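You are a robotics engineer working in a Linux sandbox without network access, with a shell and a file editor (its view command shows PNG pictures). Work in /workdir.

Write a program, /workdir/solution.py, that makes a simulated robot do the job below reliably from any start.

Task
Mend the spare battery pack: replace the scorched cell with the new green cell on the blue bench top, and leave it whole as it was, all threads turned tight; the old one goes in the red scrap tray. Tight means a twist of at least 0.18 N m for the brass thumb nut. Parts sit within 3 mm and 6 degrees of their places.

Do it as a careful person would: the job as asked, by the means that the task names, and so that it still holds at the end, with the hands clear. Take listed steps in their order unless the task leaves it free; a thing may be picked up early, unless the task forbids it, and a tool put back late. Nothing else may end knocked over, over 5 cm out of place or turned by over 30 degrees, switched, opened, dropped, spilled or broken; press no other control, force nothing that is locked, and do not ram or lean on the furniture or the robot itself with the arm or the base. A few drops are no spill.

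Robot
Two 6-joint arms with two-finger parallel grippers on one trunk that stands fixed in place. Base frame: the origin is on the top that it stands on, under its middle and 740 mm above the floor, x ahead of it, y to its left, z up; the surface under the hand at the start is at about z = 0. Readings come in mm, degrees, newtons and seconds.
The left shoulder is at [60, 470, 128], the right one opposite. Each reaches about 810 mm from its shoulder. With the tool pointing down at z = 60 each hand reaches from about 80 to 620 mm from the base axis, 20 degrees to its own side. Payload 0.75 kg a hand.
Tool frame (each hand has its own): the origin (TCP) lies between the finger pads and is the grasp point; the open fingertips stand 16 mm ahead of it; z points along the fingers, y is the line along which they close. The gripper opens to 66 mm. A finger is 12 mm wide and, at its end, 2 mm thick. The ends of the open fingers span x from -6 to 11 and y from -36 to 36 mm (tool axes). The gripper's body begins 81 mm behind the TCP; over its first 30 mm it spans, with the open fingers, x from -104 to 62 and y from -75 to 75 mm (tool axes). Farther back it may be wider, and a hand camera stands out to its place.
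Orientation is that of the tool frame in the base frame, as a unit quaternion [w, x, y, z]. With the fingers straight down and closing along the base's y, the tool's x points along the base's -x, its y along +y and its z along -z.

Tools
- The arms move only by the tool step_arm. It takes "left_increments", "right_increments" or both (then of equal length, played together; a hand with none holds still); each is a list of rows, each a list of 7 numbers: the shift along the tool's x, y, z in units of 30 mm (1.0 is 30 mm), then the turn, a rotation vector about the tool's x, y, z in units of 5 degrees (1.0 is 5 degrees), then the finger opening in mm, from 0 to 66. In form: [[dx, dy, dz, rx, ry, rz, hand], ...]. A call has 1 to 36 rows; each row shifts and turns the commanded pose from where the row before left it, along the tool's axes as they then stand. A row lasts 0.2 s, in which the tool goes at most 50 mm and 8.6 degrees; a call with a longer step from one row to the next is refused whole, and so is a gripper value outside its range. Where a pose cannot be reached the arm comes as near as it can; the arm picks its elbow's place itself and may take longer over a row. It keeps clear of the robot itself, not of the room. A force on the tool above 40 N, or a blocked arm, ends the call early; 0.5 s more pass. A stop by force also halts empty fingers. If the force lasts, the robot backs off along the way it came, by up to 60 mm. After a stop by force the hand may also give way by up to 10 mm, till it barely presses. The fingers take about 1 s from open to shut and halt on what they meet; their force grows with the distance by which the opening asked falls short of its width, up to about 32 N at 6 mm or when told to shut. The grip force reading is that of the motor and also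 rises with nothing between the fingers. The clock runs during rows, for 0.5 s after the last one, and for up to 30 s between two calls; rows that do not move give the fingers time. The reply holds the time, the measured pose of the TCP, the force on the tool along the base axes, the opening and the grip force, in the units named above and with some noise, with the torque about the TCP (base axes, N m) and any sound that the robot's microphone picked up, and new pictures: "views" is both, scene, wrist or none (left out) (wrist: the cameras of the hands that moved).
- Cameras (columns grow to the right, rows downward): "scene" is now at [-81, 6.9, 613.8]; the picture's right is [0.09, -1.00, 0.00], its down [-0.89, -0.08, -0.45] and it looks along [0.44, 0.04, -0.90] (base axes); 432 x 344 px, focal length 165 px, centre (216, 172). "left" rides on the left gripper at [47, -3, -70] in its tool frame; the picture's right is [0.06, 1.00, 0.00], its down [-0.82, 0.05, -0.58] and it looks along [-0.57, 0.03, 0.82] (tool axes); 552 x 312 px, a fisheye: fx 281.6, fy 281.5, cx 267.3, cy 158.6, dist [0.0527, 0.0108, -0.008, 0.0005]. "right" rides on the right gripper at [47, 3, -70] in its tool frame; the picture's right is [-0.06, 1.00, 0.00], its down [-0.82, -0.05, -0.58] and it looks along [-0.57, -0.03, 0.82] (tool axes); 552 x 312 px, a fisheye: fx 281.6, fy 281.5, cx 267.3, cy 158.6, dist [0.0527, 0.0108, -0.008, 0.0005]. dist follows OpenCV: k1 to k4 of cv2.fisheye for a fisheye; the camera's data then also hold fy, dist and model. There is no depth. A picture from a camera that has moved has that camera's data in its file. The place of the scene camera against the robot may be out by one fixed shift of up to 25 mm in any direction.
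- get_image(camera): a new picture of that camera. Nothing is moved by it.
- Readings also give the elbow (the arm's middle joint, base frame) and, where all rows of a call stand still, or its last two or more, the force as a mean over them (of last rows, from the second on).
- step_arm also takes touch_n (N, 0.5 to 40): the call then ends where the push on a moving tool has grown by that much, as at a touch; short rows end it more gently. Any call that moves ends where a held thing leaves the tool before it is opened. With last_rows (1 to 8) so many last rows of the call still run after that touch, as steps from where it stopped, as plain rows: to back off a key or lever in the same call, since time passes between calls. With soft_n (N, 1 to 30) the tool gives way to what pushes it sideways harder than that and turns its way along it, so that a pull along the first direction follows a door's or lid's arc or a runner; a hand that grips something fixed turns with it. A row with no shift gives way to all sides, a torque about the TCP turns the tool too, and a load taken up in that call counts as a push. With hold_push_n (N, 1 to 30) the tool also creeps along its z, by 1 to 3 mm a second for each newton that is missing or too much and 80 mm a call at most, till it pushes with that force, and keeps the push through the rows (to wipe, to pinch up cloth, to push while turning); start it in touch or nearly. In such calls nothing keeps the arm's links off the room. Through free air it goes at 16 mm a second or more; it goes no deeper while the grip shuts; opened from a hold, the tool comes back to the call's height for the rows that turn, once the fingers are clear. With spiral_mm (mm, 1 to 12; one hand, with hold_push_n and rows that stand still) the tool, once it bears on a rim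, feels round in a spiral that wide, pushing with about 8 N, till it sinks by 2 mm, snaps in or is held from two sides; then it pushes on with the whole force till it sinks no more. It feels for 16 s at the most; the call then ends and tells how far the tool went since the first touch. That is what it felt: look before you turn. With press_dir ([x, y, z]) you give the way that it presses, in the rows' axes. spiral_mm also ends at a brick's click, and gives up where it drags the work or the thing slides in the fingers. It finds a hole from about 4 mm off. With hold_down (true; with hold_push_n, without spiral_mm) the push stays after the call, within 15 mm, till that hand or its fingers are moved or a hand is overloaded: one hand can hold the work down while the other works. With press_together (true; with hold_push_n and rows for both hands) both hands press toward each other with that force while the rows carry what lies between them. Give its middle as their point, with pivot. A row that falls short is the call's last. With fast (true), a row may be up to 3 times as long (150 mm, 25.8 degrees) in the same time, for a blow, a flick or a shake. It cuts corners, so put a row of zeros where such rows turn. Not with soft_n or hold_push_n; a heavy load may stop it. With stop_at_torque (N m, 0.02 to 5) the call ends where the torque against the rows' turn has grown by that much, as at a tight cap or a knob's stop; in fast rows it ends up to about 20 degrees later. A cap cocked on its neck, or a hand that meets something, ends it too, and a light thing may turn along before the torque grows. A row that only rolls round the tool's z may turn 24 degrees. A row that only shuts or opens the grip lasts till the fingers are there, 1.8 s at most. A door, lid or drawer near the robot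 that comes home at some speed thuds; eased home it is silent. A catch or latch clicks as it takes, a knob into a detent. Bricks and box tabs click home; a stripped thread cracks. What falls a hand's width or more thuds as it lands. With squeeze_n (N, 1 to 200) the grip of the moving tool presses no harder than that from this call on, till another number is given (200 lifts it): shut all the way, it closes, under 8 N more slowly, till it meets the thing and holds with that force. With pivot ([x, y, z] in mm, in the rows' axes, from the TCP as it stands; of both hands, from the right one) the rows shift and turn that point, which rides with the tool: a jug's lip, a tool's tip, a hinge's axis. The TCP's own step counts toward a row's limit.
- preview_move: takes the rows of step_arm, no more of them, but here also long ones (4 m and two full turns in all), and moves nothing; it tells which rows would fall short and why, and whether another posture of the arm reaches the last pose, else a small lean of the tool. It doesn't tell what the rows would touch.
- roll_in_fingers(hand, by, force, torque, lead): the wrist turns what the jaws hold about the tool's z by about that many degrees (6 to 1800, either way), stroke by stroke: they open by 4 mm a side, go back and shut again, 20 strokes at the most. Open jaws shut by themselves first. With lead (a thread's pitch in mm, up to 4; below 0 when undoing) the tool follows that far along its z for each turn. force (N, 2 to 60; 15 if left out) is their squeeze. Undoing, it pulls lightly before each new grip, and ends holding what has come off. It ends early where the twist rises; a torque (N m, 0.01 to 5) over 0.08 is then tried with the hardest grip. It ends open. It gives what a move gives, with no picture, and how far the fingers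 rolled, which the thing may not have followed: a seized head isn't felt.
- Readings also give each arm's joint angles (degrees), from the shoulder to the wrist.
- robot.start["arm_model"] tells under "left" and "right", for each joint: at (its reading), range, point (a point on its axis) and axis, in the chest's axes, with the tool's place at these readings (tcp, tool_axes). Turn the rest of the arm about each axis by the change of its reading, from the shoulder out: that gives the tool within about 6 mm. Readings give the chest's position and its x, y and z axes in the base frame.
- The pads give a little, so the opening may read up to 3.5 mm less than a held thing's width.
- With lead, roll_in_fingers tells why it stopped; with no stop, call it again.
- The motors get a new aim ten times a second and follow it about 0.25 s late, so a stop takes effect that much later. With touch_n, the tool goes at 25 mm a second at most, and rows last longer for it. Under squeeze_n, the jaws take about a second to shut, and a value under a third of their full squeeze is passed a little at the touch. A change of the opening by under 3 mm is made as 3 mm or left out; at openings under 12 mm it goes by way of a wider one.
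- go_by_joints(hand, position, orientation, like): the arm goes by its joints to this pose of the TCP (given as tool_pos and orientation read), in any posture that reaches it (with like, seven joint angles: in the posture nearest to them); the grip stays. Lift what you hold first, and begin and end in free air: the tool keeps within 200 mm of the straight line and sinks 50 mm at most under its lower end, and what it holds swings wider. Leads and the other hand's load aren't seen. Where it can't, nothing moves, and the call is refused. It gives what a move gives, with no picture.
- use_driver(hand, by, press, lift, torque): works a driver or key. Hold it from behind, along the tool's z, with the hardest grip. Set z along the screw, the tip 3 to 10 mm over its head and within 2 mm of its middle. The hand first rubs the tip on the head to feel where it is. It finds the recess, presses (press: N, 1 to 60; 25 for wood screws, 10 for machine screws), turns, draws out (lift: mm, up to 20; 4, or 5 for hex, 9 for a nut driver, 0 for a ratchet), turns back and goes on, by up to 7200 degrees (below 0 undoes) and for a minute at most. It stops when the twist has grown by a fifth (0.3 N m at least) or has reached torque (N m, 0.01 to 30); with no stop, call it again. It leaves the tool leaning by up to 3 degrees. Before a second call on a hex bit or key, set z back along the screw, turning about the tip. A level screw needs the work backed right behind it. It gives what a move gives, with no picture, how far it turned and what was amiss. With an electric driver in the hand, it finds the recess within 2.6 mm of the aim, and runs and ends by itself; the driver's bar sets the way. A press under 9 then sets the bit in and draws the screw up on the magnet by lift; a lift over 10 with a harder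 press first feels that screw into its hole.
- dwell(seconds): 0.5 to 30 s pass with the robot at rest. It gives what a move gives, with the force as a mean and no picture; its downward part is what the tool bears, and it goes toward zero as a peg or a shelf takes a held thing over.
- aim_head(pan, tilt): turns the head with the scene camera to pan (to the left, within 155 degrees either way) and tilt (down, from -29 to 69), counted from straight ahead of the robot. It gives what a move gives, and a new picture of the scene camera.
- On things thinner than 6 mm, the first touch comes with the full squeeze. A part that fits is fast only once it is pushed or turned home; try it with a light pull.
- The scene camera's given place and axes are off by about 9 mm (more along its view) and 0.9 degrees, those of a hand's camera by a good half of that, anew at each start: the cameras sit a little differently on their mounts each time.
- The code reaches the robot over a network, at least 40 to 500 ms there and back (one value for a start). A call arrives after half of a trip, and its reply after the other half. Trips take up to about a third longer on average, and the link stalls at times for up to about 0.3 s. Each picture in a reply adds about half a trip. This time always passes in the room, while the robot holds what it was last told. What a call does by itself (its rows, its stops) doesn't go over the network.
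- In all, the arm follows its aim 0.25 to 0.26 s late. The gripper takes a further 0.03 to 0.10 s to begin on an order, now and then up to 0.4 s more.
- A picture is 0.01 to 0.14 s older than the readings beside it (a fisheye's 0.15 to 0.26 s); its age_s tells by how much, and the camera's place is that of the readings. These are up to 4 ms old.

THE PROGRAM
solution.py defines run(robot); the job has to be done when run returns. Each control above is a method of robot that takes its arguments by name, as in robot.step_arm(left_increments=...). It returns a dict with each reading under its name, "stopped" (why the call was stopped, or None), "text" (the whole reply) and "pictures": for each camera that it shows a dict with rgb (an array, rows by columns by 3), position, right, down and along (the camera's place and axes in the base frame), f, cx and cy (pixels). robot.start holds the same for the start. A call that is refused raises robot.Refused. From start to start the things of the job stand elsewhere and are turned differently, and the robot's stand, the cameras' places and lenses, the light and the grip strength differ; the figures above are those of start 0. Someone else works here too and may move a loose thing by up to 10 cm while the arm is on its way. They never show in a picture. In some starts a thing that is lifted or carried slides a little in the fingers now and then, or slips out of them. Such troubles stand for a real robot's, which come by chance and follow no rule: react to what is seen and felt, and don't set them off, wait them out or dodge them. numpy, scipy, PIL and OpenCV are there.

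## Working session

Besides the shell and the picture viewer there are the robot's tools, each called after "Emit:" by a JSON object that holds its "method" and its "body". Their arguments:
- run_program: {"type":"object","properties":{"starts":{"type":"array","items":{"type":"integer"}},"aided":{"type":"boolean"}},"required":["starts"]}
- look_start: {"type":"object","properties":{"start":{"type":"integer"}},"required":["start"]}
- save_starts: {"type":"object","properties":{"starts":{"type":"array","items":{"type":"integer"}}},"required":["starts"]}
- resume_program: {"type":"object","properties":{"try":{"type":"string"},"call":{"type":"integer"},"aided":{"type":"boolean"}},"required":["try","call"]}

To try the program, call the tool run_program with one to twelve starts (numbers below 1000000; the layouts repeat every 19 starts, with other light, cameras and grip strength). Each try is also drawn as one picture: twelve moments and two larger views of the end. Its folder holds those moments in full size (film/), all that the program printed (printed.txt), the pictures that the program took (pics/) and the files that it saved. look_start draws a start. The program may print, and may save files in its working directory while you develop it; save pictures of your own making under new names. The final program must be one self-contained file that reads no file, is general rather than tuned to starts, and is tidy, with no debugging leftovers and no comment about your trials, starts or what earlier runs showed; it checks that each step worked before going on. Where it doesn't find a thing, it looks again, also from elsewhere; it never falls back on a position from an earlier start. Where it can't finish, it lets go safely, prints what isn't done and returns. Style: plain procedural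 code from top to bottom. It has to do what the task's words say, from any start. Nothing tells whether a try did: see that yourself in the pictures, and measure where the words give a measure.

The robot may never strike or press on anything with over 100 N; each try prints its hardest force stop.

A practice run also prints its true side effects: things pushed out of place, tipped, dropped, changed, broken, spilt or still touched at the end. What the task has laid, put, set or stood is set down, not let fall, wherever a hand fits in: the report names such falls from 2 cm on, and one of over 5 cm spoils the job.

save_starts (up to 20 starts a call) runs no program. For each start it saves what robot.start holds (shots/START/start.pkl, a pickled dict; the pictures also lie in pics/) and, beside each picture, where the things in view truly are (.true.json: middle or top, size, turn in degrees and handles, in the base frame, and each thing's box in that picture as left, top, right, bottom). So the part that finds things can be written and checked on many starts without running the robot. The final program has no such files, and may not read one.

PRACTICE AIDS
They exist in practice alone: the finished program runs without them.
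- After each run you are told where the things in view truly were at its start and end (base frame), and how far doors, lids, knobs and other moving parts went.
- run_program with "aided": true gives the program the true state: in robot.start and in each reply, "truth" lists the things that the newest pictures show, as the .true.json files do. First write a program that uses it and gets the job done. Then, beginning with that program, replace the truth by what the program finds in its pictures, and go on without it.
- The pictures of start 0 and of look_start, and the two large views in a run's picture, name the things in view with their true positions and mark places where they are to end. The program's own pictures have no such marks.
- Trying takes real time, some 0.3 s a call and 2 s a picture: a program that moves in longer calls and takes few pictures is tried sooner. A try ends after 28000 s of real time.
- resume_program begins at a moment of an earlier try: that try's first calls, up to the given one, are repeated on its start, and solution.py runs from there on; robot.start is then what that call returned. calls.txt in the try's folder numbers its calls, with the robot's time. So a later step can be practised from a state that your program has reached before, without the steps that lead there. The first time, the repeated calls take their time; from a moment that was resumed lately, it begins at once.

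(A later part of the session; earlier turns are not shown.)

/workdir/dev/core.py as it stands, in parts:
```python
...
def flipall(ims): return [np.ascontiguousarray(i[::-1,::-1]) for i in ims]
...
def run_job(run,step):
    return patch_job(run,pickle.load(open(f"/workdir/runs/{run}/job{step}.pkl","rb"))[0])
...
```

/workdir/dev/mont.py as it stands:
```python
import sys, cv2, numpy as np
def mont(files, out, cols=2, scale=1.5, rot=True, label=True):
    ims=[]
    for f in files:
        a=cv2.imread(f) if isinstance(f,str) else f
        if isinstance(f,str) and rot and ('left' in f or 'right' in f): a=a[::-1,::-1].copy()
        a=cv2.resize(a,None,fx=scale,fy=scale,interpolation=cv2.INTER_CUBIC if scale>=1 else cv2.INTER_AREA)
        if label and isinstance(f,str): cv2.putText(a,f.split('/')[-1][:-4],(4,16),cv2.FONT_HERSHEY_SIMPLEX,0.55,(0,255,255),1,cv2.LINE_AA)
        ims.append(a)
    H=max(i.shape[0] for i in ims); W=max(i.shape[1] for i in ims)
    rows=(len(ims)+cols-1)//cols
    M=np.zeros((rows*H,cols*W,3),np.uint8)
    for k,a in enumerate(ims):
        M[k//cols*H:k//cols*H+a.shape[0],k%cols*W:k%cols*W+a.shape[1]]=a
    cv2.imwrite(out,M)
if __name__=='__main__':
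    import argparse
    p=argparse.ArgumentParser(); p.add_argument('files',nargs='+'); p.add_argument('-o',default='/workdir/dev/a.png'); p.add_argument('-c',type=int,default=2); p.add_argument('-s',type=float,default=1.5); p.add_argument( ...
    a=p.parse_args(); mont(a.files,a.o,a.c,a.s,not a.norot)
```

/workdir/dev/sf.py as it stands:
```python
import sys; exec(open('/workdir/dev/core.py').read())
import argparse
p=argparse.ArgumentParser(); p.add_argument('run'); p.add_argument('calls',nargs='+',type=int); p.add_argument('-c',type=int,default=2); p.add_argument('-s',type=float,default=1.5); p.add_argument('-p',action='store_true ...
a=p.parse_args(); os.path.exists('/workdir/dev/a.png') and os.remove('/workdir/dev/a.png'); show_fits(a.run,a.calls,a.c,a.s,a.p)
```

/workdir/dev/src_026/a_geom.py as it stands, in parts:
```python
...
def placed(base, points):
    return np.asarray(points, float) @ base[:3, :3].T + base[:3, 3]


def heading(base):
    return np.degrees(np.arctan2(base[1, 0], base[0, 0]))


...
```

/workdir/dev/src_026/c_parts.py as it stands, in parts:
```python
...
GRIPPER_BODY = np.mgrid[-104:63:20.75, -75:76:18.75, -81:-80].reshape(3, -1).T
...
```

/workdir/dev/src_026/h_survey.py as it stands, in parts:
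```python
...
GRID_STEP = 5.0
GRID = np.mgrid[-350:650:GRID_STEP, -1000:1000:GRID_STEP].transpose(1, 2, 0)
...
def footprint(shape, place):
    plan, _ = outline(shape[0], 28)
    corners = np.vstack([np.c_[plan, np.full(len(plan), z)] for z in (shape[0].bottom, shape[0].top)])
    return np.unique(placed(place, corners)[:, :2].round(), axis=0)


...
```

View /workdir/dev/a.png

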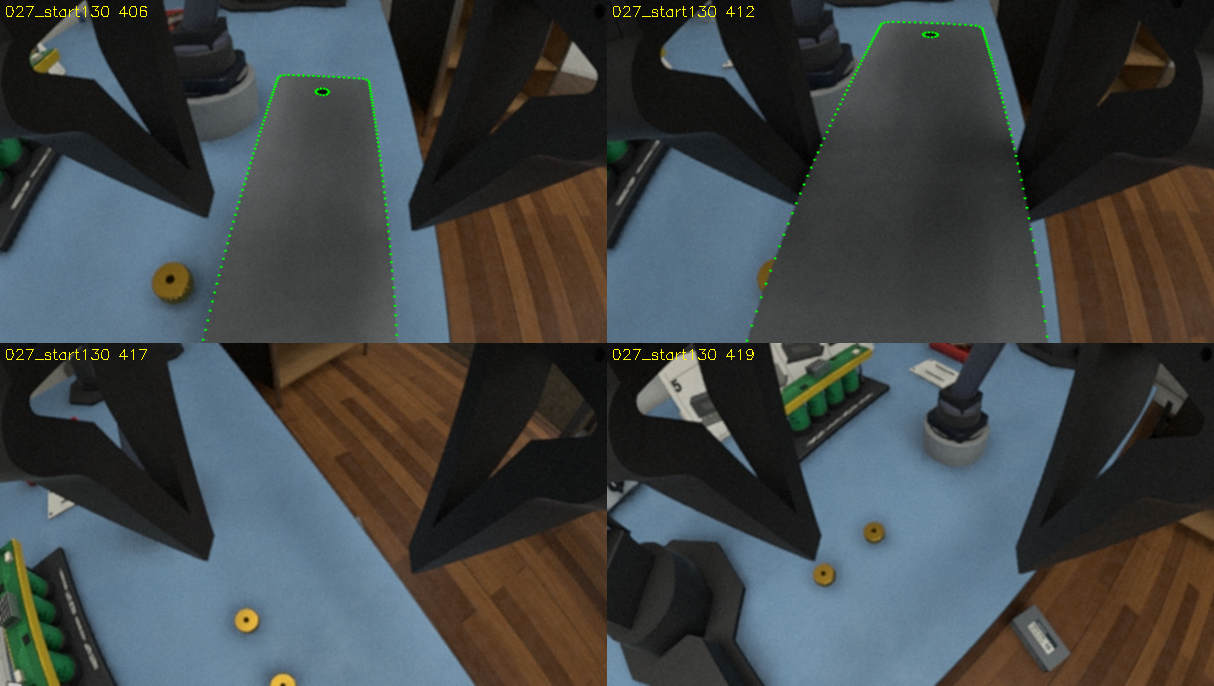

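```bash
cd /workdir && cat > dev/t65.py <<'E'
import sys; exec(open('/workdir/dev/core.py').read())
ims=[]
for spec in sys.argv[1:]:
    run,step,*cs=spec.split(':'); job=run_job(run,int(step)); T={x['call']:x for x in pickle.load(open(f'/workdir/runs/{run}/trace.pkl','rb'))}
    im=np.zeros(job.free.shape+(3,),np.uint8); im[job.open_air]=(90,90,90); im[job.free]=(200,150,100); s=2
    im=cv2.resize(im,None,fx=s,fy=s,interpolation=cv2.INTER_NEAREST)
    px=lambda p:((np.asarray(p)[...,:2]-GRID[0,0])/GRID_STEP*s)[...,::-1].astype(np.int32)
    for t in [job.pack,job.tray,*job.parts.values(),*job.nuts]:
        if t.pose is not None and t.spot is None: cv2.polylines(im,[cv2.convexHull(px(footprint(t.shape,t.pose)))],True,(0,255,255))
    for c in cs: cv2.polylines(im,[cv2.convexHull(px(placed(T[int(c)]['tool'],GRIPPER_BODY)))],True,(0,0,255)); print(T[int(c)]['tool'][:3,3],heading(T[int(c)]['tool']))
    for p in ((0,0),(60,470),(60,-470)): cv2.circle(im,tuple(map(int,px(p))),3,(0,255,0),-1)
    im=flipall([im])[0][:, :560]; cv2.putText(im,run,(4,14),0,.5,(255,255,255)); ims.append(im)
mont(ims,'/workdir/dev/a.png',2,1)
E
python3 dev/t65.py 027_start124:13:535:555 027_start130:11 027_start123:7 027_start131:7; cp dev/a.png dev/b.png; python3 dev/sf.py 027_start124 530 534 -c 2 -s 1.1
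```

```text
[290.57 420.98  64.99] 137.19549136610573
[286.46 418.35  39.11] 152.77450371313978
```

View /workdir/dev/b.png

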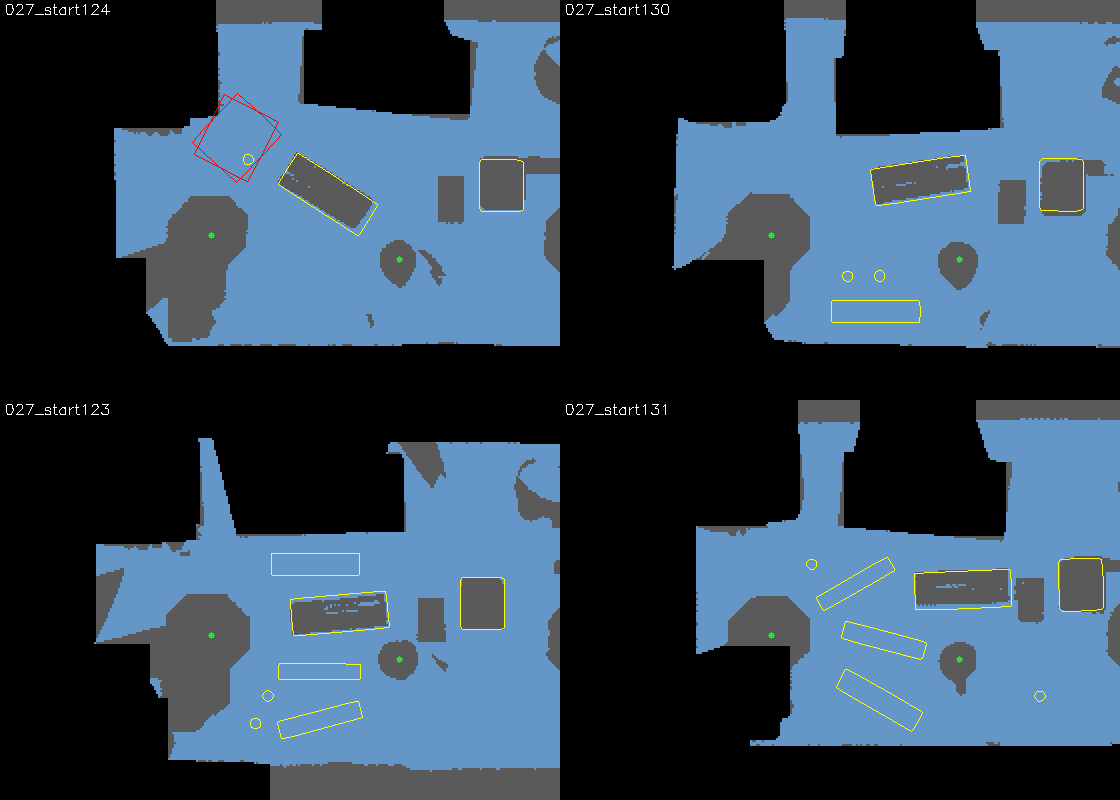

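View /workdir/dev/a.png

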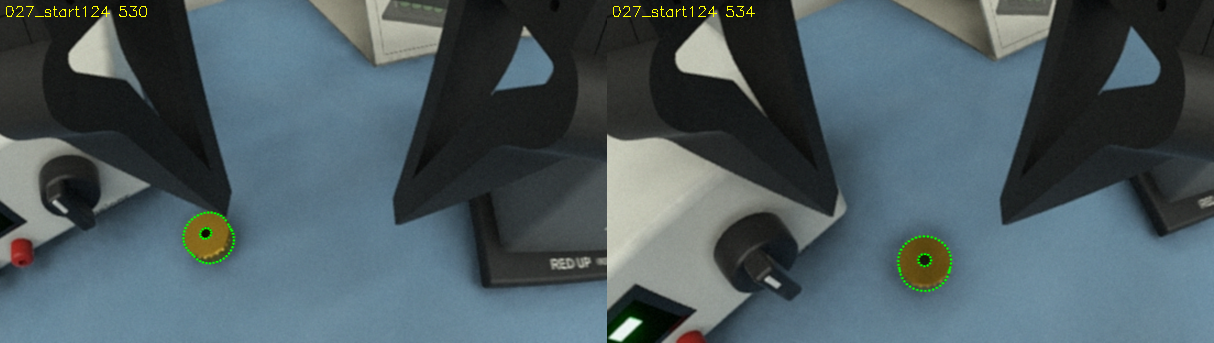

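```bash
cd /workdir && wc -l src/*.py && cat src/_head.py src/a_geom.py src/c_parts.py src/d_arm.py
```

```text
   10 src/_head.py
   60 src/a_geom.py
  180 src/b_edges.py
   35 src/c_parts.py
  109 src/d_arm.py
  102 src/e_vision.py
  185 src/f_find.py
  164 src/g_motion.py
  168 src/h_survey.py
  308 src/i_handle.py
  108 src/j_nuts.py
  145 src/k_cells.py
   86 src/k_lost.py
  113 src/l_run.py
 1773 total
from itertools import product
from types import SimpleNamespace as Record

import cv2
import numpy as np
from numpy.linalg import inv, norm
from scipy.linalg import block_diag
from scipy.spatial.transform import Rotation


# ------------------------------------------------------------------ geometry
# Poses are 4 x 4 matrices in millimetres; angles are in degrees.

def rotation(vector):
    return cv2.Rodrigues(np.radians(np.asarray(vector, float)))[0]


def rotation_vector(matrix):
    return Rotation.from_matrix(matrix[:3, :3]).as_rotvec(degrees=True)


def pose(position=(0, 0, 0), turn=(0, 0, 0)):
    """A pose from a position and a rotation (a vector or a matrix)."""
    result = np.eye(4)
    result[:3, :3] = turn if np.ndim(turn) == 2 else rotation(turn)
    result[:3, 3] = position
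    return result


def flat(x, y, z=0.0, yaw=0.0):
    return pose((x, y, z), (0, 0, yaw))


def nudged(base, step):
    """The pose after a shift and a turn (six numbers) along its own axes."""
    return base @ pose(step[:3], step[3:])


def difference(base, other):
    """The six numbers that nudge base onto other."""
    between = inv(base) @ other
    return np.r_[between[:3, 3], rotation_vector(between)]


def raised(base, height):
    return flat(0, 0, height) @ base


def placed(base, points):
    return np.asarray(points, float) @ base[:3, :3].T + base[:3, 3]


def heading(base):
    return np.degrees(np.arctan2(base[1, 0], base[0, 0]))


def wrapped(angle):
    return (angle + 180) % 360 - 180


def tool_pose(position, yaw, pitch=0.0):
    """Fingers down, the camera looking toward yaw; pitch swings the fingers that way."""
    return flat(*position, yaw) @ pose(turn=(0, 180 - pitch, 0))


def squared(matrix):
    left, _, right = np.linalg.svd(np.array(matrix, float))
    return left @ right



# ------------------------------------------------------------------ the things of the job
# Each shape has its origin under its middle and its x along its length.

STUD_X, STUD_TOP, CUP_TOP = (-92.0, 92.0), 126.0, 28.0
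SLOT_X = (-60.0, -20.0, 20.0, 60.0)
SEAT = {"cell": 14.0, "spacer": 76.0, "board": 84.7, "hood": 14.0, "nut": 116.0}
CELL_LENGTH, CRADLE_HEIGHT, TRAY_FLOOR = 70.0, 22.0, 4.0
NUT_REST = 122.0
LYING = pose(turn=(0, 90, 0)) @ flat(0, 0, -CELL_LENGTH / 2)

NUT = [disc(13, 5, 15.35), disc(12.5, 15.5, 15.5, "yellow", weight=0), disc(3.15, 16, 16, weight=2)]
HOOD = [block(110.6, 27.5, 4.4, 0.4, 102, "grey"), *(disc(3.7, 102, 102, x=x) for x in STUD_X)]
BOARD = [block(102.8, 18.9, 3.4, 5.3, 6.4, "green"), block(15.5, 12, 0.5, 6.4, 22.5, weight=0.4),
         *(disc(3.6, 6.4, 6.4, x=x) for x in STUD_X)]
SPACER = [block(105, 22, 4.6, 0.2, 13.4, "yellow"), *(disc(9.3, 13.4, 13.4, x=x) for x in SLOT_X),
          *(disc(3.5, 13.4, 13.4, x=x) for x in STUD_X)]
NEW_CELL = [disc(16, 0.6, 55, "green"), disc(16, 55, 69.4, "red"), disc(13, 0, 0.6), disc(7, 69.4, 70.2)]
OLD_CELL = [disc(16, 0.6, 69.4, "brown")]
TRAY = [block(65, 55, 10, 1, 32, "red")]
BASE = [block(119.9, 45.8, 3.6, 3.3, 12, "dark"), *(disc(2.65, 14, STUD_TOP, x=x) for x in STUD_X),
        *(disc(18.7, 14, CUP_TOP, x=x, weight=0) for x in SLOT_X)]

# The gripper's body as a rectangle, and the trunk, thinned by as much as that rectangle is too wide.
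GRIPPER_BODY = np.mgrid[-104:63:20.75, -75:76:18.75, -81:-80].reshape(3, -1).T
TRUNK = [disc(60, 0, 110), disc(16, 110, 600)]

# How each is held from above: the tool's height over its foot, its width, the opening that frees it,
# and how high over its seat it first meets the studs or the cup's rim.
GRIPS = {"nut": Record(height=20, width=26, opening=42, entry=4),
         "hood": Record(height=95, width=55, opening=66, entry=13),
         "board": Record(height=26.5, width=24, opening=42, entry=36.5),
         "spacer": Record(height=18.5, width=44, opening=60, entry=42),
         "old cell": Record(height=65, width=32, opening=46, entry=14),
         "new cell": Record(height=65, width=32, opening=46, entry=14)}

# ------------------------------------------------------------------ the arms
# An arm's errors are twelve numbers: six for the joints' readings and six for the camera's mount.

JOINTS = [0, 1, 3, 4, 5, 6]
JOINT_DOUBT = (1.0, 0.8, 0.8, 2.5, 2.5, 4.0)
MOUNT_DOUBT = (4.0, 4.0, 6.0, 0.35, 0.35, 0.35)


def new_arm(robot, name):
    start = robot.start
    model, lens = start["arm_model"][name], start["pictures"][name]
    chest = np.array(start["chest position"])
    axes = np.array(model["axis"])[JOINTS]
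    arm = Record(robot=robot, name=name, axes=axes / norm(axes, axis=1, keepdims=True),
                 points=np.array(model["point"])[JOINTS] + chest,
                 home=np.array(model["at"])[JOINTS], limits=np.array(model["range"])[JOINTS],
                 home_tool=pose(model["tcp"] + chest, squared(model["tool_axes"]).T),
                 errors=np.zeros(12), doubt=np.diag(np.r_[JOINT_DOUBT, MOUNT_DOUBT, np.ones(6)] ** 2),
                 balance=first_balance(lens["rgb"]), sightings=0, trim=np.zeros(6), opening=66.0,
                 load=None, hold=None, lost=None)
    arm.shoulder, arm.spin = arm.points[1], np.sign(arm.axes[5] @ arm.home_tool[:3, 2])
    take_readings(arm, start)
    arm.aim, arm.last_view = arm.joints, arm.joints
    camera = pose(lens["position"], squared([lens["right"], lens["down"], lens["along"]]).T)
    arm.mount = inv(forward(arm, arm.joints)) @ camera
    return arm


def chain(arm, joints):
    """The tool's pose, and how it shifts and turns for a degree of each joint."""
    moved, axes, points = np.eye(4), [], []
    for axis, point, angle in zip(arm.axes, arm.points, joints - arm.home):
        axes.append(moved[:3, :3] @ axis)
        points.append(placed(moved, point))
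        turn = rotation(axis * angle)
        moved = moved @ pose(point - turn @ point, turn)
    tool = moved @ arm.home_tool
    return tool, np.c_[np.radians(np.cross(axes, tool[:3, 3] - points)), axes].T


def forward(arm, joints):
    return chain(arm, joints)[0]


def gap(base, other):
    """The shift and turn from one pose to another, along the base frame's axes."""
    return np.r_[other[:3, 3] - base[:3, 3], rotation_vector(other[:3, :3] @ base[:3, :3].T)]


def take_readings(arm, reply):
    """Blend the rounded joint angles with the tool's pose into finer angles."""
    w, x, y, z = reply[arm.name + "_orientation"]
    read = pose(reply[arm.name + "_tool_pos"], Rotation.from_quat([x, y, z, w]).as_matrix())
    joints = np.array(reply[arm.name + "_joint angles"])[JOINTS]
    tool, slopes = chain(arm, joints)
    weights = 1 / np.repeat([0.08, 0.05, 0.035], [3, 3, 6])
    arm.joints = joints + np.linalg.lstsq(np.vstack([slopes, np.eye(6)]) * weights[:, None],
                                          np.r_[gap(tool, read), np.zeros(6)] * weights, rcond=None)[0]
    arm.width = reply[arm.name + "_gripper_width"]
    arm.twist = np.dot(reply[arm.name + "_torque"], tool[:3, 2])
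    arm.stopped = reply.get("stopped")


def tool_now(arm):
    return forward(arm, arm.joints + arm.errors[:6])


def mount_of(arm, errors=None):
    return nudged(arm.mount, (arm.errors if errors is None else errors)[6:12])


def camera_of(arm, picture, errors=None):
    errors = arm.errors if errors is None else errors
    return forward(arm, picture.joints + errors[:6]) @ mount_of(arm, errors)


def joints_for(arm, goal):
    """The joint readings at which the tool truly has this pose, with the elbow up; None out of reach."""
    joints = np.array([bearing(arm, goal[:3, 3]) * arm.axes[0, 2], 0, 80, 0, 95, 0.0])
    turn = forward(arm, joints)[:3, :3].T @ goal[:3, :3]
    joints[5] = arm.spin * np.degrees(np.arctan2(turn[1, 0] - turn[0, 1], turn[0, 0] + turn[1, 1]))
    weights = np.repeat([1.0, 3.0], 3)
    for _ in range(40):
        tool, slopes = chain(arm, joints)
        miss, slopes = gap(tool, goal) * weights, slopes * weights[:, None]
        if norm(miss) < 0.01:
            return wrapped(joints - arm.errors[:6])
        step = np.linalg.solve(slopes.T @ slopes + 0.003 * np.eye(6), slopes.T @ miss)
        joints = joints + step * min(1, 20 / abs(step).max())
    return None


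def bearing(arm, point):
    return np.degrees(np.arctan2(point[1] - arm.shoulder[1], point[0] - arm.shoulder[0]))


def radius_of(arm, point):
    return norm(np.asarray(point)[..., :2] - arm.shoulder[:2], axis=-1)


def strain_of(arm, goal):
    """0 for a comfortable pose, more for one near full stretch or a joint's end."""
    joints = joints_for(arm, goal)
    if joints is None:
        return 1000.0
    stretch = norm(placed(goal, (0, 0, -200)) - arm.shoulder)
    beyond = np.maximum(arm.limits[:, 0] + 8 - joints, joints - arm.limits[:, 1] + 8)
    return max(stretch - 565, 0) + 10 * np.maximum(beyond, 0).sum()
```

```bash
cd /workdir && cat src/g_motion.py src/h_survey.py
```

```text
# ------------------------------------------------------------------ moving

# How far each joint stays behind its aim, in degrees: by its friction, and for each 100 mm of the hand's lever.
FRICTION = np.array([0.11, 0.089, 0.203, 0.12, 0.26, 0.06])
LEVER_FRICTION = np.array([0, 0.146, 0.096, 0, 0, 0])
LEVER_SAG = np.array([0, 0.221, 0.157, 1.94, 0.535, 0])


class Trouble(Exception):
    """A step could not be done."""


def holds(arm, name):
    return -4.5 < arm.width - GRIPS[name].width < 2.0


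def heed(arm, reply):
    """Take in a reply, and notice a stop or a lost load."""
    take_readings(arm, reply)
    if arm.stopped:
        arm.aim = arm.joints
    log_call(arm, reply)  #DEV
    if arm.load is not None and not holds(arm, arm.load.name):
        arm.lost, arm.load = arm.load, None
        arm.lost.pose = tool_now(arm) @ arm.hold
        raise Trouble(f"the {arm.lost.name} slipped out of the {arm.name} hand")
    return reply


def play(arm, rows, **options):
    rows = [[float(value) for value in row] for row in rows]
    return heed(arm, arm.robot.step_arm(**{arm.name + "_increments": rows}, **options))


def still(arm, count=1):
    return [[0, 0, 0, 0, 0, 0, arm.opening]] * count


def roll_rows(arm, angle):
    count = int(abs(angle) / 23.5) + 1
    return [[0, 0, 0, 0, 0, angle / count / 5, arm.opening]] * count


def set_opening(arm, opening, **options):
    if opening != arm.opening or options:
        arm.opening = opening
        play(arm, still(arm), **options)


def look(arm):
    return new_picture(arm, play(arm, still(arm), views="wrist")["pictures"][arm.name])


def reach_for(arm, goal):
    joints = joints_for(arm, goal)
    if joints is None:
        raise Trouble(f"the {arm.name} arm cannot reach {np.round(goal[:3, 3])}")
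    return joints


def lead_for(arm, wanted):
    """How far beyond some joint angles to aim so that the joints come to rest on them."""
    tool, slopes = chain(arm, wanted)
    lever = (np.degrees(slopes[:3].T) + np.cross(slopes[3:].T, -160 * tool[:3, 2]))[:, 2] / 100
    sense = np.clip((wanted - arm.joints) / 0.1, -1, 1)
    return LEVER_SAG * lever + (FRICTION + LEVER_FRICTION * abs(lever)) * sense + arm.trim


def hop(arm, wanted):
    """A short move by the joints, which repeats more exactly than rows do."""
    aim = wanted + lead_for(arm, wanted)
    goal = forward(arm, aim)
    x, y, z, w = Rotation.from_matrix(goal[:3, :3]).as_quat().tolist()
    try:
        reply = arm.robot.go_by_joints(hand=arm.name, position=goal[:3, 3].tolist(), orientation=[w, x, y, z],
                                       like=np.insert(aim, 2, 0).tolist())
    except arm.robot.Refused:
        log_note('REFUSED hop')  #DEV
        follow(arm, arm.aim, aim, 8.0)
    else:
        arm.aim = aim
        heed(arm, reply)


def path_poses(arm, start, end, count):
    """Poses on a line between two postures, bent round the trunk and the shoulder, rolling evenly."""
    first, last = forward(arm, start)[:3, 3], forward(arm, end)[:3, 3]
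    poses = []
    for part in np.linspace(0, 1, count + 1):
        point = first + part * (last - first)
        for centre, room in ((np.zeros(2), 165), (arm.shoulder[:2], 240)):
            room = min(room, norm(first[:2] - centre), norm(last[:2] - centre))
            point[:2] = centre + (point[:2] - centre) * max(1, room / norm(point[:2] - centre))
        between = forward(arm, start + part * (end - start))
        swing = rotation((0, 0, bearing(arm, point) - bearing(arm, between[:3, 3])))
        poses.append(pose(point, swing @ between[:3, :3]))
    return poses


def follow(arm, start, end, pace):
    """Lead the aim to one posture and on to another, by pace mm a row at most."""
    count, steps = 1, None
    while steps is None or norm(steps[1:, :3], axis=1).max() > pace or norm(steps[1:, 3:], axis=1).max() > 8:
        poses = [forward(arm, arm.aim), *path_poses(arm, start, end, count)]
        steps = np.array([difference(a, b) for a, b in zip(poses, poses[1:])])
        count += 1 + count // 8
    rows = [[*step[:3] / 30, *step[3:] / 5, arm.opening] for step in steps]
    arm.aim = end
    for first in range(0, len(rows), 36):
        play(arm, rows[first:first + 36])
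        if arm.stopped:
            break
    if abs(arm.aim - arm.joints).max() > 4:
        arm.aim = arm.joints


def travel(arm, goal, pace=30.0):
    """Go straight to a pose."""
    wanted, arm.trim = reach_for(arm, goal), np.zeros(6)
    for _ in range(2):
        lead = lead_for(arm, wanted)
        follow(arm, arm.joints + lead, wanted + lead, pace)
        if abs(wanted - arm.joints).max() < 3:
            return
        if "force" in (arm.stopped or ""):
            break
    raise Trouble(f"the {arm.name} arm is held up on its way")


def shift(arm, offset, pace=15.0):
    travel(arm, flat(*offset) @ tool_now(arm), pace)


def miss_of(arm, goal, points):
    """How far the farthest of some points that ride with the tool is from its place, across the upright."""
    offsets = placed(tool_now(arm), points) - placed(goal, points)
    return max(norm(offsets[:, :2], axis=1).max(), abs(offsets[:, 2]).max() / 2)


def settle(arm, goal, tolerance, points=((0, 0, 0),)):
    """Bring the tool exactly onto a pose in free air."""
    wanted = reach_for(arm, goal)
    if abs(wanted - arm.joints).max() > 8:
        travel(arm, goal, 20.0)
    for attempt in range(8):
        if miss_of(arm, goal, points) < tolerance * (1 + 0.1 * attempt):
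            break
        hop(arm, wanted)
        arm.trim = np.clip(arm.trim + 0.3 * np.clip(wanted - arm.joints, -0.5, 0.5), -0.4, 0.4)
    log_settle(arm, goal, points, attempt)  #DEV


def glide(arm, goal, step=18.0):
    """Go to a pose in short hops till something is in the way; returns how far the tool stays short."""
    way = goal[:3, 3] - tool_now(arm)[:3, 3]
    direction, count = way / (norm(way) + 1e-9), int(norm(way) / step) + 1
    for left in np.linspace(1, 0, count + 1)[1:]:
        waypoint = flat(*(-left * way)) @ goal
        hop(arm, reach_for(arm, waypoint))
        if gap(tool_now(arm), waypoint)[:3] @ direction > 3.0 or arm.stopped:
            break
    log_settle(arm, goal, ((0, 0, 0),), 'glide')  #DEV
    return gap(tool_now(arm), goal)[:3] @ direction

# ------------------------------------------------------------------ getting to know the bench

SAFE_HEIGHT = 155.0
GRID_STEP = 5.0
GRID = np.mgrid[-350:650:GRID_STEP, -1000:1000:GRID_STEP].transpose(1, 2, 0)
LOOKOUTS = ((285, 350, 0), (250, 250, -95), (210, 290, 180))
MORE_LOOKOUTS = ((230, 120, -90), (280, 420, 70), (150, 220, -150), (300, 200, -30))


def lookout(arm, x, y, yaw):
    side = np.sign(arm.shoulder[1])
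    return tool_pose((x, side * y, 305), side * yaw)


def go_home(arm):
    move_over(arm, lookout(arm, 290, 440, 0))


def move_over(arm, goal):
    """Go to a pose; for more than a short way, pass over everything that stands on the bench."""
    here = tool_now(arm)
    height = SAFE_HEIGHT + max(0 if arm.load is None else here[2, 3] - (here @ arm.hold)[2, 3], 16)
    if norm(gap(here, goal)[:2]) > 25 or norm(gap(here, goal)[3:]) > 20:
        if here[2, 3] < height - 3:
            shift(arm, (0, 0, height - here[2, 3]), 20.0)
        if goal[2, 3] < height - 3:
            travel(arm, raised(goal, height - goal[2, 3]))
    travel(arm, goal)


def use(job, arm):
    """Get the other arm out of the way."""
    other = job.right if arm is job.left else job.left
    if radius_of(other, tool_now(other)[:3, 3]) > 260 or tool_now(other)[2, 3] < 280:
        go_home(other)
    return arm


def viewpoint(arm, target, roll, offset, height):
    """A pose near a point from which the camera sees it just ahead of the fingertips."""
    swing = bearing(arm, target)
    spot = placed(flat(*target[:2], 0, swing), (*offset, 0))[:2] - arm.shoulder[:2]
    spot = arm.shoulder[:2] + spot * np.clip(norm(spot), 260, 440) / norm(spot)
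    tool = tool_pose((*spot * max(1, 170 / norm(spot)), height), swing + roll)
    sight = tool[:3, :3] @ rotation((0, -24, 0))[:, 2]
    toward = target - placed(tool, arm.mount[:3, 3])
    axis = np.cross(sight, toward / norm(toward))
    return pose(tool[:3, 3], rotation(np.degrees(axis)) @ tool[:3, :3])


def seek(arm, thing, around=None):
    """Look for a thing from above its last place, then all over the arm's side; a second view must agree."""
    around = thing.pose if around is None else around
    views = [viewpoint(arm, around[:3, 3], roll, (-30, 0), 270) for roll in (0, 70)]
    for view in views + [lookout(arm, *spot) for spot in LOOKOUTS + MORE_LOOKOUTS]:
        if strain_of(arm, view) > 15:
            continue
        move_over(arm, view)
        picture = look_past_load(arm)
        if locate(arm, picture, thing, 120, around) or locate(arm, picture, thing, 420, around):
            move_over(arm, viewpoint(arm, thing.pose[:3, 3], -30, (-30, 20), 240))
            if locate(arm, look_past_load(arm), thing, 40):
                return
    raise Trouble(f"the {thing.name} cannot be found")


def survey(job, arm):
    """Calibrate the arm on its own fingers and on the pack, and map the free bench top."""
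    set_opening(arm, 66.0)
    pictures, pack = [], job.pack
    for number, spot in enumerate(LOOKOUTS + MORE_LOOKOUTS, 1):
        travel(arm, lookout(arm, *spot), 45.0)
        pictures.append(look(arm))
        if number >= len(LOOKOUTS) and calibrate_mount(arm, pictures):
            break
    else:
        raise Trouble(f"the {arm.name} camera does not show its fingers")
    middle = flat(190, 130)
    if pack.pose is None and not any(locate(arm, picture, pack, 320, middle) for picture in pictures):
        seek(arm, pack, middle)
    for roll, offset, height in ((-20, (-70, 0), 285), (-100, (-10, -70), 250), (-35, (-120, -90), 230),
                                 (35, (-120, 90), 275), (100, (0, 60), 245), (40, (-20, 0), 220)):
        view = viewpoint(arm, placed(pack.pose, (0, 0, 90)), roll, offset, height)
        if strain_of(arm, view) < 15:
            travel(arm, view, 45.0)
            pictures.append(look(arm))
            locate(arm, pictures[-1], pack)
    while arm.sightings < 4:
        seek(arm, pack)
    for picture in pictures:
        points = placed(inv(camera_of(arm, picture)), np.dstack([GRID, np.zeros(GRID.shape[:2])]))
        job.free |= (colour_votes(picture, "blue", project(picture, points)) > 0.9) & (norm(points, axis=2) < 700)
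    job.open_air = cv2.morphologyEx(job.free.astype(np.uint8), cv2.MORPH_CLOSE, np.ones((35, 35))) > 0


def grid_cells(points):
    cells = np.rint((points[..., :2] - GRID[0, 0]) / GRID_STEP).astype(int)
    return np.clip(cells, 0, np.array(GRID.shape[:2]) - 1)


def footprint(shape, place):
    plan, _ = outline(shape[0], 28)
    corners = np.vstack([np.c_[plan, np.full(len(plan), z)] for z in (shape[0].bottom, shape[0].top)])
    return np.unique(placed(place, corners)[:, :2].round(), axis=0)


def room_map(job, standing):
    """For each cell of the bench map, the distance to its edge or to one of these (thing, pose) pairs."""
    free = np.pad(job.free[1:-1, 1:-1], 1).astype(np.uint8)
    for thing, place in standing:
        corners = grid_cells(footprint(thing.shape, place))
        cv2.fillConvexPoly(free, cv2.convexHull(corners[:, ::-1].astype(np.int32)), 0)
    return cv2.distanceTransform(free, cv2.DIST_L2, 5) * GRID_STEP


def best_spot(job, arm, thing, standing, pull):
    """A score and the best pose on the bench for a thing and the gripper over it, drawn a little one way."""
    hold = arm.hold if thing is arm.load else inv(top_grip(thing.name, 0, 10))
    rest = np.eye(4) if abs(hold[2, 2]) > 0.7 else raised(LYING, 16)
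    grip, foot = rest @ inv(hold), footprint(thing.shape, rest)
    body = placed(grip, GRIPPER_BODY[::2])[:, :2]
    body *= 0.6 if thing.name == "hood" else 0.9
    tall = [(other, place) for other, place in standing
            if max(b.top for b in other.shape) > grip[2, 3] + 50 and (thing.name, other.name) != ("nut", "hood")]
    room, headroom = room_map(job, standing), room_map(job, tall)
    spots = GRID[::2, ::2][room[::2, ::2] > 35]
    from_trunk = norm(spots - np.clip(spots, (-200, 0), (0, 0)), axis=1)
    spots = spots[(abs(radius_of(arm, spots) - 330) < 125) & (from_trunk > 195)
                  & (spots[:, 1] * np.sign(arm.shoulder[1]) > 90)]
    bearings, awkward = bearing(arm, spots.T), 0.04 * abs(radius_of(arm, spots) - 320)
    best = (-np.inf, -np.inf, None)
    for yaw in range(0, 360, 15) if len(spots) else ():
        turned = flat(0, 0, 0, yaw)
        clear, above = (area[tuple(grid_cells(spots[:, None] + points @ turned[:2, :2].T).T)].min(0)
                        for area, points in ((room, foot), (headroom, body)))
        roll = abs(wrapped(heading(turned @ grip) + 180 - bearings))
        score = np.minimum(clear, 45) + np.minimum(above, 25) - awkward - 0.04 * roll
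        score[(clear < 24) | (above < 8) | (roll > 150)] = -np.inf
        k = (score + spots @ pull).argmax()
        if score[k] + spots[k] @ pull > best[0]:
            best = (score[k] + spots[k] @ pull, score[k], flat(*spots[k], 0, yaw) @ rest)
    return best[1:]


def free_spot(job, arm):
    """A pose on the bench for the held thing that leaves room for the parts still to come off."""
    things = [thing for thing in [*job.parts.values(), *job.nuts] if thing is not arm.load]
    waiting = [part for part in job.parts.values() if part.spot is not None and arm is job.left]
    queue = sorted([arm.load, *waiting], key=lambda thing: -thing.shape[0].half.prod())
    best, best_score, chance = None, -np.inf, np.random.default_rng(0)
    for attempt in range(40):
        standing = [(thing, thing.pose) for thing in [job.pack, *things] if thing.spot is None]
        worst = np.inf
        for thing in queue:
            score, place = best_spot(job, arm, thing, standing, chance.normal(0, 0.1, 2) * (attempt > 0))
            worst = min(worst, score)
            if worst <= best_score:
                break
            standing.append((thing, place))
        else:
            best, best_score = next(place for thing, place in standing if thing is arm.load), worst
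        if best_score > 58:
            break
    if best is None:
        raise Trouble(f"the bench has no room for the {arm.load.name}")
    log_note('spot', arm.load.name, best[:2, 3], heading(best), best_score, attempt)  #DEV
    return best
```

```bash
cd /workdir && cat src/i_handle.py
```

```text
# ------------------------------------------------------------------ handling parts

SIDE_GRIP = tool_pose((-4, 0, 19), 0, 90)

# Shifts (along, across) and turns with which a part that does not go in is tried again.
FEELS = ((0, 0, 0), (0, 0, 0), (1.3, 0, 0), (-1.3, 0, 0), (0, 1.3, 0), (0, -1.3, 0), (0, 0, 0.7), (0, 0, -0.7),
         (1.8, 1.8, 0), (-1.8, -1.8, 0), (1.8, -1.8, 0), (-1.8, 1.8, 0))


def jostled(job):
    """Allow for the pack having been pushed a little."""
    for arm in (job.left, job.right):
        arm.doubt[12:, 12:] += np.diag([1.5, 1.5, 0, 0, 0, 0.7]) ** 2


def dress_pack(job):
    """Give the pack the shape that it has with the parts now on it."""
    vacant = job.old.seat is not None and job.old.spot is None and job.new.spot is None
    shape = BASE + [disc(16, CUP_TOP, 83.4, x=x, weight=0.2) for x in SLOT_X if not vacant or x != job.old.seat[0, 3]]
    for name, part in job.parts.items():
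        if part.spot is not None:
            shape = (BASE if name == "hood" else shape) + lifted(part.shape, SEAT[name], weight=0.25, loose=True)
    for nut in job.nuts:
        if nut.spot is not None:
            shape = shape + lifted(NUT, nut.spot[2, 3], nut.spot[0, 3], weight=0.5)
    job.pack.shape = shape
    jostled(job)


def key_points(thing):
    return np.array([(x, 0, 8) for x in STUD_X] if thing.turns == 180 else [(0, 0, 8)], float)


def lies(thing):
    return abs(thing.pose[2, 2]) < 0.7


def top_of(thing):
    return max(placed(thing.pose, np.c_[plan, np.full(len(plan), z)])[:, 2].max()
               for b in thing.shape for plan in [outline(b, 8)[0]] for z in (b.bottom, b.top))


def depth_in(shape, place, points):
    """How deep, all told, some points lie in a shape at a pose."""
    local, depth = placed(inv(place), points), 0.0
    for b in shape:
        beyond = np.maximum(abs(local[:, :2] - b.middle) - b.half + b.corner, 0)
        inside = np.minimum(b.corner - norm(beyond, axis=1), b.top - local[:, 2])
        depth += np.maximum(inside + 1, 0).sum()
    return depth


def intrusion(job, thing, points):
    """How deep some points reach into the trunk and into what else stands on the bench."""
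    return depth_in(TRUNK, np.eye(4), points) + sum(
        depth_in(other.shape, other.pose, points) for other in (job.pack, job.tray, *job.parts.values(), *job.nuts)
        if other is not thing and other.spot is None and other.pose is not None)


def top_grip(name, yaw, pitch):
    """The tool's pose in a thing's axes when it holds it from above."""
    return tool_pose((0, 0, GRIPS[name].height), yaw, pitch) @ pose((-2.5, 0, 0))


def grips_on(thing):
    """The tool's poses, in a thing's axes, in which it can take it as it now rests."""
    if lies(thing):
        return [flat(0, 0, 0, lean) @ flat(-5, 0) @ SIDE_GRIP for lean in range(-30, 31, 15)]
    any_way = thing.name == "nut" or thing.turns == 360 and thing.spot is None
    return [top_grip(thing.name, yaw, pitch) for yaw in (range(0, 360, 15) if any_way else (0, 180))
            for pitch in {"hood": (10, 18), "nut": (0, 15)}.get(thing.name, (0, 10, 18))]


def best_grip(job, arm, thing, grips, places):
    """The grip that has room at the first of some places and that the arm reaches best at all of them."""
    fingers = [(x, side * (GRIPS[thing.name].opening / 2 + spread), z) for side in (-1, 1)
               for z, xs, spread in ((16, (-6, 11), 4), (-15, (-15, 17), 14), (-45, (-25, 22), 30)) for x in xs]

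    def cost(grip):
        goal = places[0] @ grip
        strain = sum(strain_of(arm, raised(place @ grip, lift))
                     for place in places for lift in (0, SAFE_HEIGHT - place[2, 3]))
        if strain >= 1000:
            return strain
        unknown = ~job.open_air[tuple(grid_cells(placed(goal, GRIPPER_BODY)).T)]
        cramped = 3 * intrusion(job, thing, placed(goal, np.vstack([fingers, GRIPPER_BODY]))) + unknown.sum()
        failed = sum(8 * np.exp(-(norm(gap(goal, tried)) / 12) ** 2) for tried in thing.tried)
        return strain + cramped + failed + 0.05 * abs(joints_for(arm, goal)[5]) + 30 * norm(goal[:2, 2])

    return min(grips, key=cost)


def refresh(job, arm, thing, picture):
    """Update a thing's pose from a picture, by way of the pack if it sits there."""
    if thing.spot is None:
        return locate(arm, picture, thing)
    found = locate(arm, picture, job.pack)
    thing.pose = job.pack.pose @ thing.spot
    return found


def approach(job, arm, thing, choose_grip):
    """Bring the open hand round a thing, looking at it anew on the way."""
    for _ in range(6):
        if thing.spot is not None:
            thing.pose = job.pack.pose @ thing.spot
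        grip = choose_grip()
        goal = thing.pose @ grip
        thing.tried.append(goal)
        clearance = top_of(thing) - goal[2, 3] + 26
        move_over(arm, raised(goal, clearance + 45))
        if not refresh(job, arm, thing, look(arm)):
            seek(arm, thing if thing.spot is None else job.pack)
            continue
        if norm(gap(goal, thing.pose @ grip)) > 20:
            continue
        for _ in range(3):
            goal = thing.pose @ grip
            settle(arm, raised(goal, clearance), 1.5)
            if not refresh(job, arm, thing, look(arm)):
                break
            miss = norm(gap(goal, thing.pose @ grip)[:3])
            if miss < 2.5 and glide(arm, thing.pose @ grip) < 3:
                settle(arm, thing.pose @ grip, 0.8)
                thing.tried.clear()
                return
            if not 2.5 <= miss <= 10:
                break
        shift(arm, (0, 0, 40))
        jostled(job)
    raise Trouble(f"the hand does not get round the {thing.name}")


def close_on(arm, thing):
    opening = arm.opening
    set_opening(arm, 0.0, squeeze_n=200)
    if not holds(arm, thing.name):
        set_opening(arm, opening)
        return False
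    arm.load, arm.hold, thing.level = thing, inv(tool_now(arm)) @ thing.pose, None
    return True


def look_past_load(arm):
    """Take a picture, see from it how a held thing sits, and mask that out."""
    picture = look(arm)
    if arm.load is not None:
        locate_load(arm, picture)
        mask_load(arm, picture)
    return picture


def spun(hold, grip):
    """A hold on a round thing, with its turn about its own axis counted so that the hand has this grip."""
    return hold @ flat(0, 0, 0, -heading(grip @ hold))


def release(arm):
    """Let go of the load where it is and rise clear of it."""
    thing, arm.load = arm.load, None
    thing.pose = tool_now(arm) @ arm.hold
    set_opening(arm, GRIPS[thing.name].opening)
    shift(arm, (0, 0, top_of(thing) - tool_now(arm)[2, 3] + 70))


def pick(job, arm, thing):
    """Take a thing up and lift it clear; where the fingers meet something else, grip a little higher."""
    def choose_grip():
        places = [thing.pose, job.pack.pose @ thing.seat][:2 if thing.turns == 180 else 1]
        return pose(lift * thing.pose[2, :3]) @ best_grip(job, arm, thing, grips_on(thing), places)

    set_opening(arm, max(GRIPS[thing.name].opening, 56))
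    for lift in (0, 2, 4):
        approach(job, arm, thing, choose_grip)
        if close_on(arm, thing):
            break
        shift(arm, (0, 0, 45))
    else:
        raise Trouble(f"the {thing.name} cannot be gripped")
    look_past_load(arm)
    on_pack, thing.spot = thing.spot is not None, None
    if on_pack:
        dress_pack(job)
    shift(arm, (0, 0, STUD_TOP + 22 - thing.pose[2, 3] if on_pack else 30), 12.0)
    look_past_load(arm)


def set_down(arm, place):
    """Lower the load onto a place and let go; False, with the load still held, if something is in the way."""
    move_over(arm, raised(place @ inv(arm.hold), 30))
    look_past_load(arm)
    if glide(arm, raised(place @ inv(arm.hold), -1.0), 8.0) > 7:
        shift(arm, (0, 0, 30))
        return False
    release(arm)
    return True


def park(job, arm):
    """Set the load down on a free piece of the bench."""
    thing = arm.load
    for _ in range(3):
        place = free_spot(job, arm)
        if set_down(arm, place):
            thing.level = thing.pose[2, 3]
            if not locate(arm, look(arm), thing):
                seek(arm, thing)
            return
        job.free &= norm(GRID - place[:2, 3], axis=2) > 60
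    raise Trouble(f"the {thing.name} cannot be set down")


def sight_pack(job, arm, height, needed):
    """With the load in hand, look at the pack from over the load's seat till so many views bear out its place."""
    def cost(view):
        unknown = ~job.open_air[tuple(grid_cells(footprint(thing.shape, view @ arm.hold)).T)]
        from_trunk = norm(placed(view, [(-104, 0, 0), (0, 0, 0)])[:, :2], axis=1).min()
        return strain_of(arm, view) + 5 * unknown.sum() - min(from_trunk, 150)

    thing = arm.load
    rolls, offset = {180: ((65, -65), (15, 0, 0)), 360: ((0, 70, -70), (-10, 0, -15)),
                     0: ((0, 70, -70), (30, 0, -25))}[thing.turns]
    for attempt in range(6):
        goal = raised(job.pack.pose @ thing.seat @ inv(arm.hold), height + 5 * attempt)
        views = sorted((pose(goal[:3, 3], rotation((0, 0, roll)) @ goal[:3, :3]) @ pose(offset)
                        @ pose((0, 80 * np.sign(roll) * (thing.name == "hood"), 0)) for roll in rolls), key=cost)
        move_over(arm, views[attempt % 2 if cost(views[1]) < cost(views[0]) + 40 else 0])
        fit = locate(arm, look_past_load(arm), job.pack)
        needed -= fit is not None and fit.tracked
        if not needed:
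            return
    raise Trouble(f"the pack does not show beside the {thing.name}")


def lagging(arm, place):
    """How far the held thing, by a fresh picture, stays above a pose at its higher end."""
    look_past_load(arm)
    points = key_points(arm.load)
    log_note('lag', (placed(tool_now(arm) @ arm.hold, points) - placed(place, points)).ravel())  #DEV
    return (placed(tool_now(arm) @ arm.hold, points) - placed(place, points))[:, 2].max()


def lower_in(arm, place):
    """One try at lowering the load all the way onto a pose; False where it is held up."""
    def tool_at(height):
        return raised(place @ inv(arm.hold), height)

    entry, points = GRIPS[arm.load.name].entry, placed(arm.hold, key_points(arm.load))
    if (tool_now(arm) @ arm.hold)[2, 3] > place[2, 3] + entry + 30:
        settle(arm, tool_at(STUD_TOP + 6 - place[2, 3]), 1.2, points)
        if glide(arm, tool_at(entry + 8), 22.0) > 3:
            return False
        look_past_load(arm)
    settle(arm, tool_at(entry + 3), 0.55, points)
    for height in (entry - 5, 0) if entry > 5 else (0,):
        glide(arm, tool_at(height - 1))
        if lagging(arm, raised(place, height)) > min(2.2, entry / 3.6):
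            return False
    return True


def sits_right(job, arm, thing):
    """Does a picture show the part on its seat? The pack is dressed to match."""
    thing.spot, last_seen = thing.seat, thing.pose
    dress_pack(job)
    for roll in (None, 40, -50):
        if roll:
            move_over(arm, viewpoint(arm, last_seen[:3, 3], roll, (-30, 0), 230))
        picture = look(arm)
        if refresh(job, arm, thing, picture):
            seat = thing.pose
            if locate(arm, picture, thing, 0):
                offsets = placed(thing.pose, key_points(thing)) - placed(seat, key_points(thing))
                log_note('sits', thing.name, offsets.ravel())  #DEV
                if norm(offsets, axis=1).max() < 3:
                    return True
    thing.spot, thing.pose = None, last_seen
    dress_pack(job)
    return False


def insert(job, arm):
    """Put the held part onto its seat in the pack, feeling for the way in, and let go."""
    thing, seat = arm.load, arm.load.seat
    if thing.turns != 180:
        grips = [inv(spun(arm.hold, top_grip(thing.name, yaw, 0)))
                 for yaw in range(0, 360, 15 if thing.name == "nut" else 180)]
        arm.hold = inv(best_grip(job, arm, thing, grips, [job.pack.pose @ seat]))
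    hold, over = arm.hold, STUD_TOP + 16 - seat[2, 3]
    for number, (along, across, yaw) in enumerate(FEELS):
        sight_pack(job, arm, over + 10, 1 if thing.turns == 180 and number == 0 else 2)
        travel(arm, raised(job.pack.pose @ seat @ inv(arm.hold), over))
        look_past_load(arm)
        if lower_in(arm, job.pack.pose @ seat @ flat(along, across, 0, yaw)):
            break
        log_note('blocked', number)  #DEV
        shift(arm, (0, 0, seat[2, 3] + over - (tool_now(arm) @ arm.hold)[2, 3]), 10.0)
        look_past_load(arm)
        jostled(job)
        if norm(gap(hold, arm.hold)[3:]) > 9:
            raise Trouble(f"the {thing.name} has swung in the fingers")
    else:
        raise Trouble(f"the {thing.name} does not go onto its seat")
    release(arm)
    if not sits_right(job, arm, thing):
        arm.lost = thing
        raise Trouble(f"the {thing.name} does not sit right")
```

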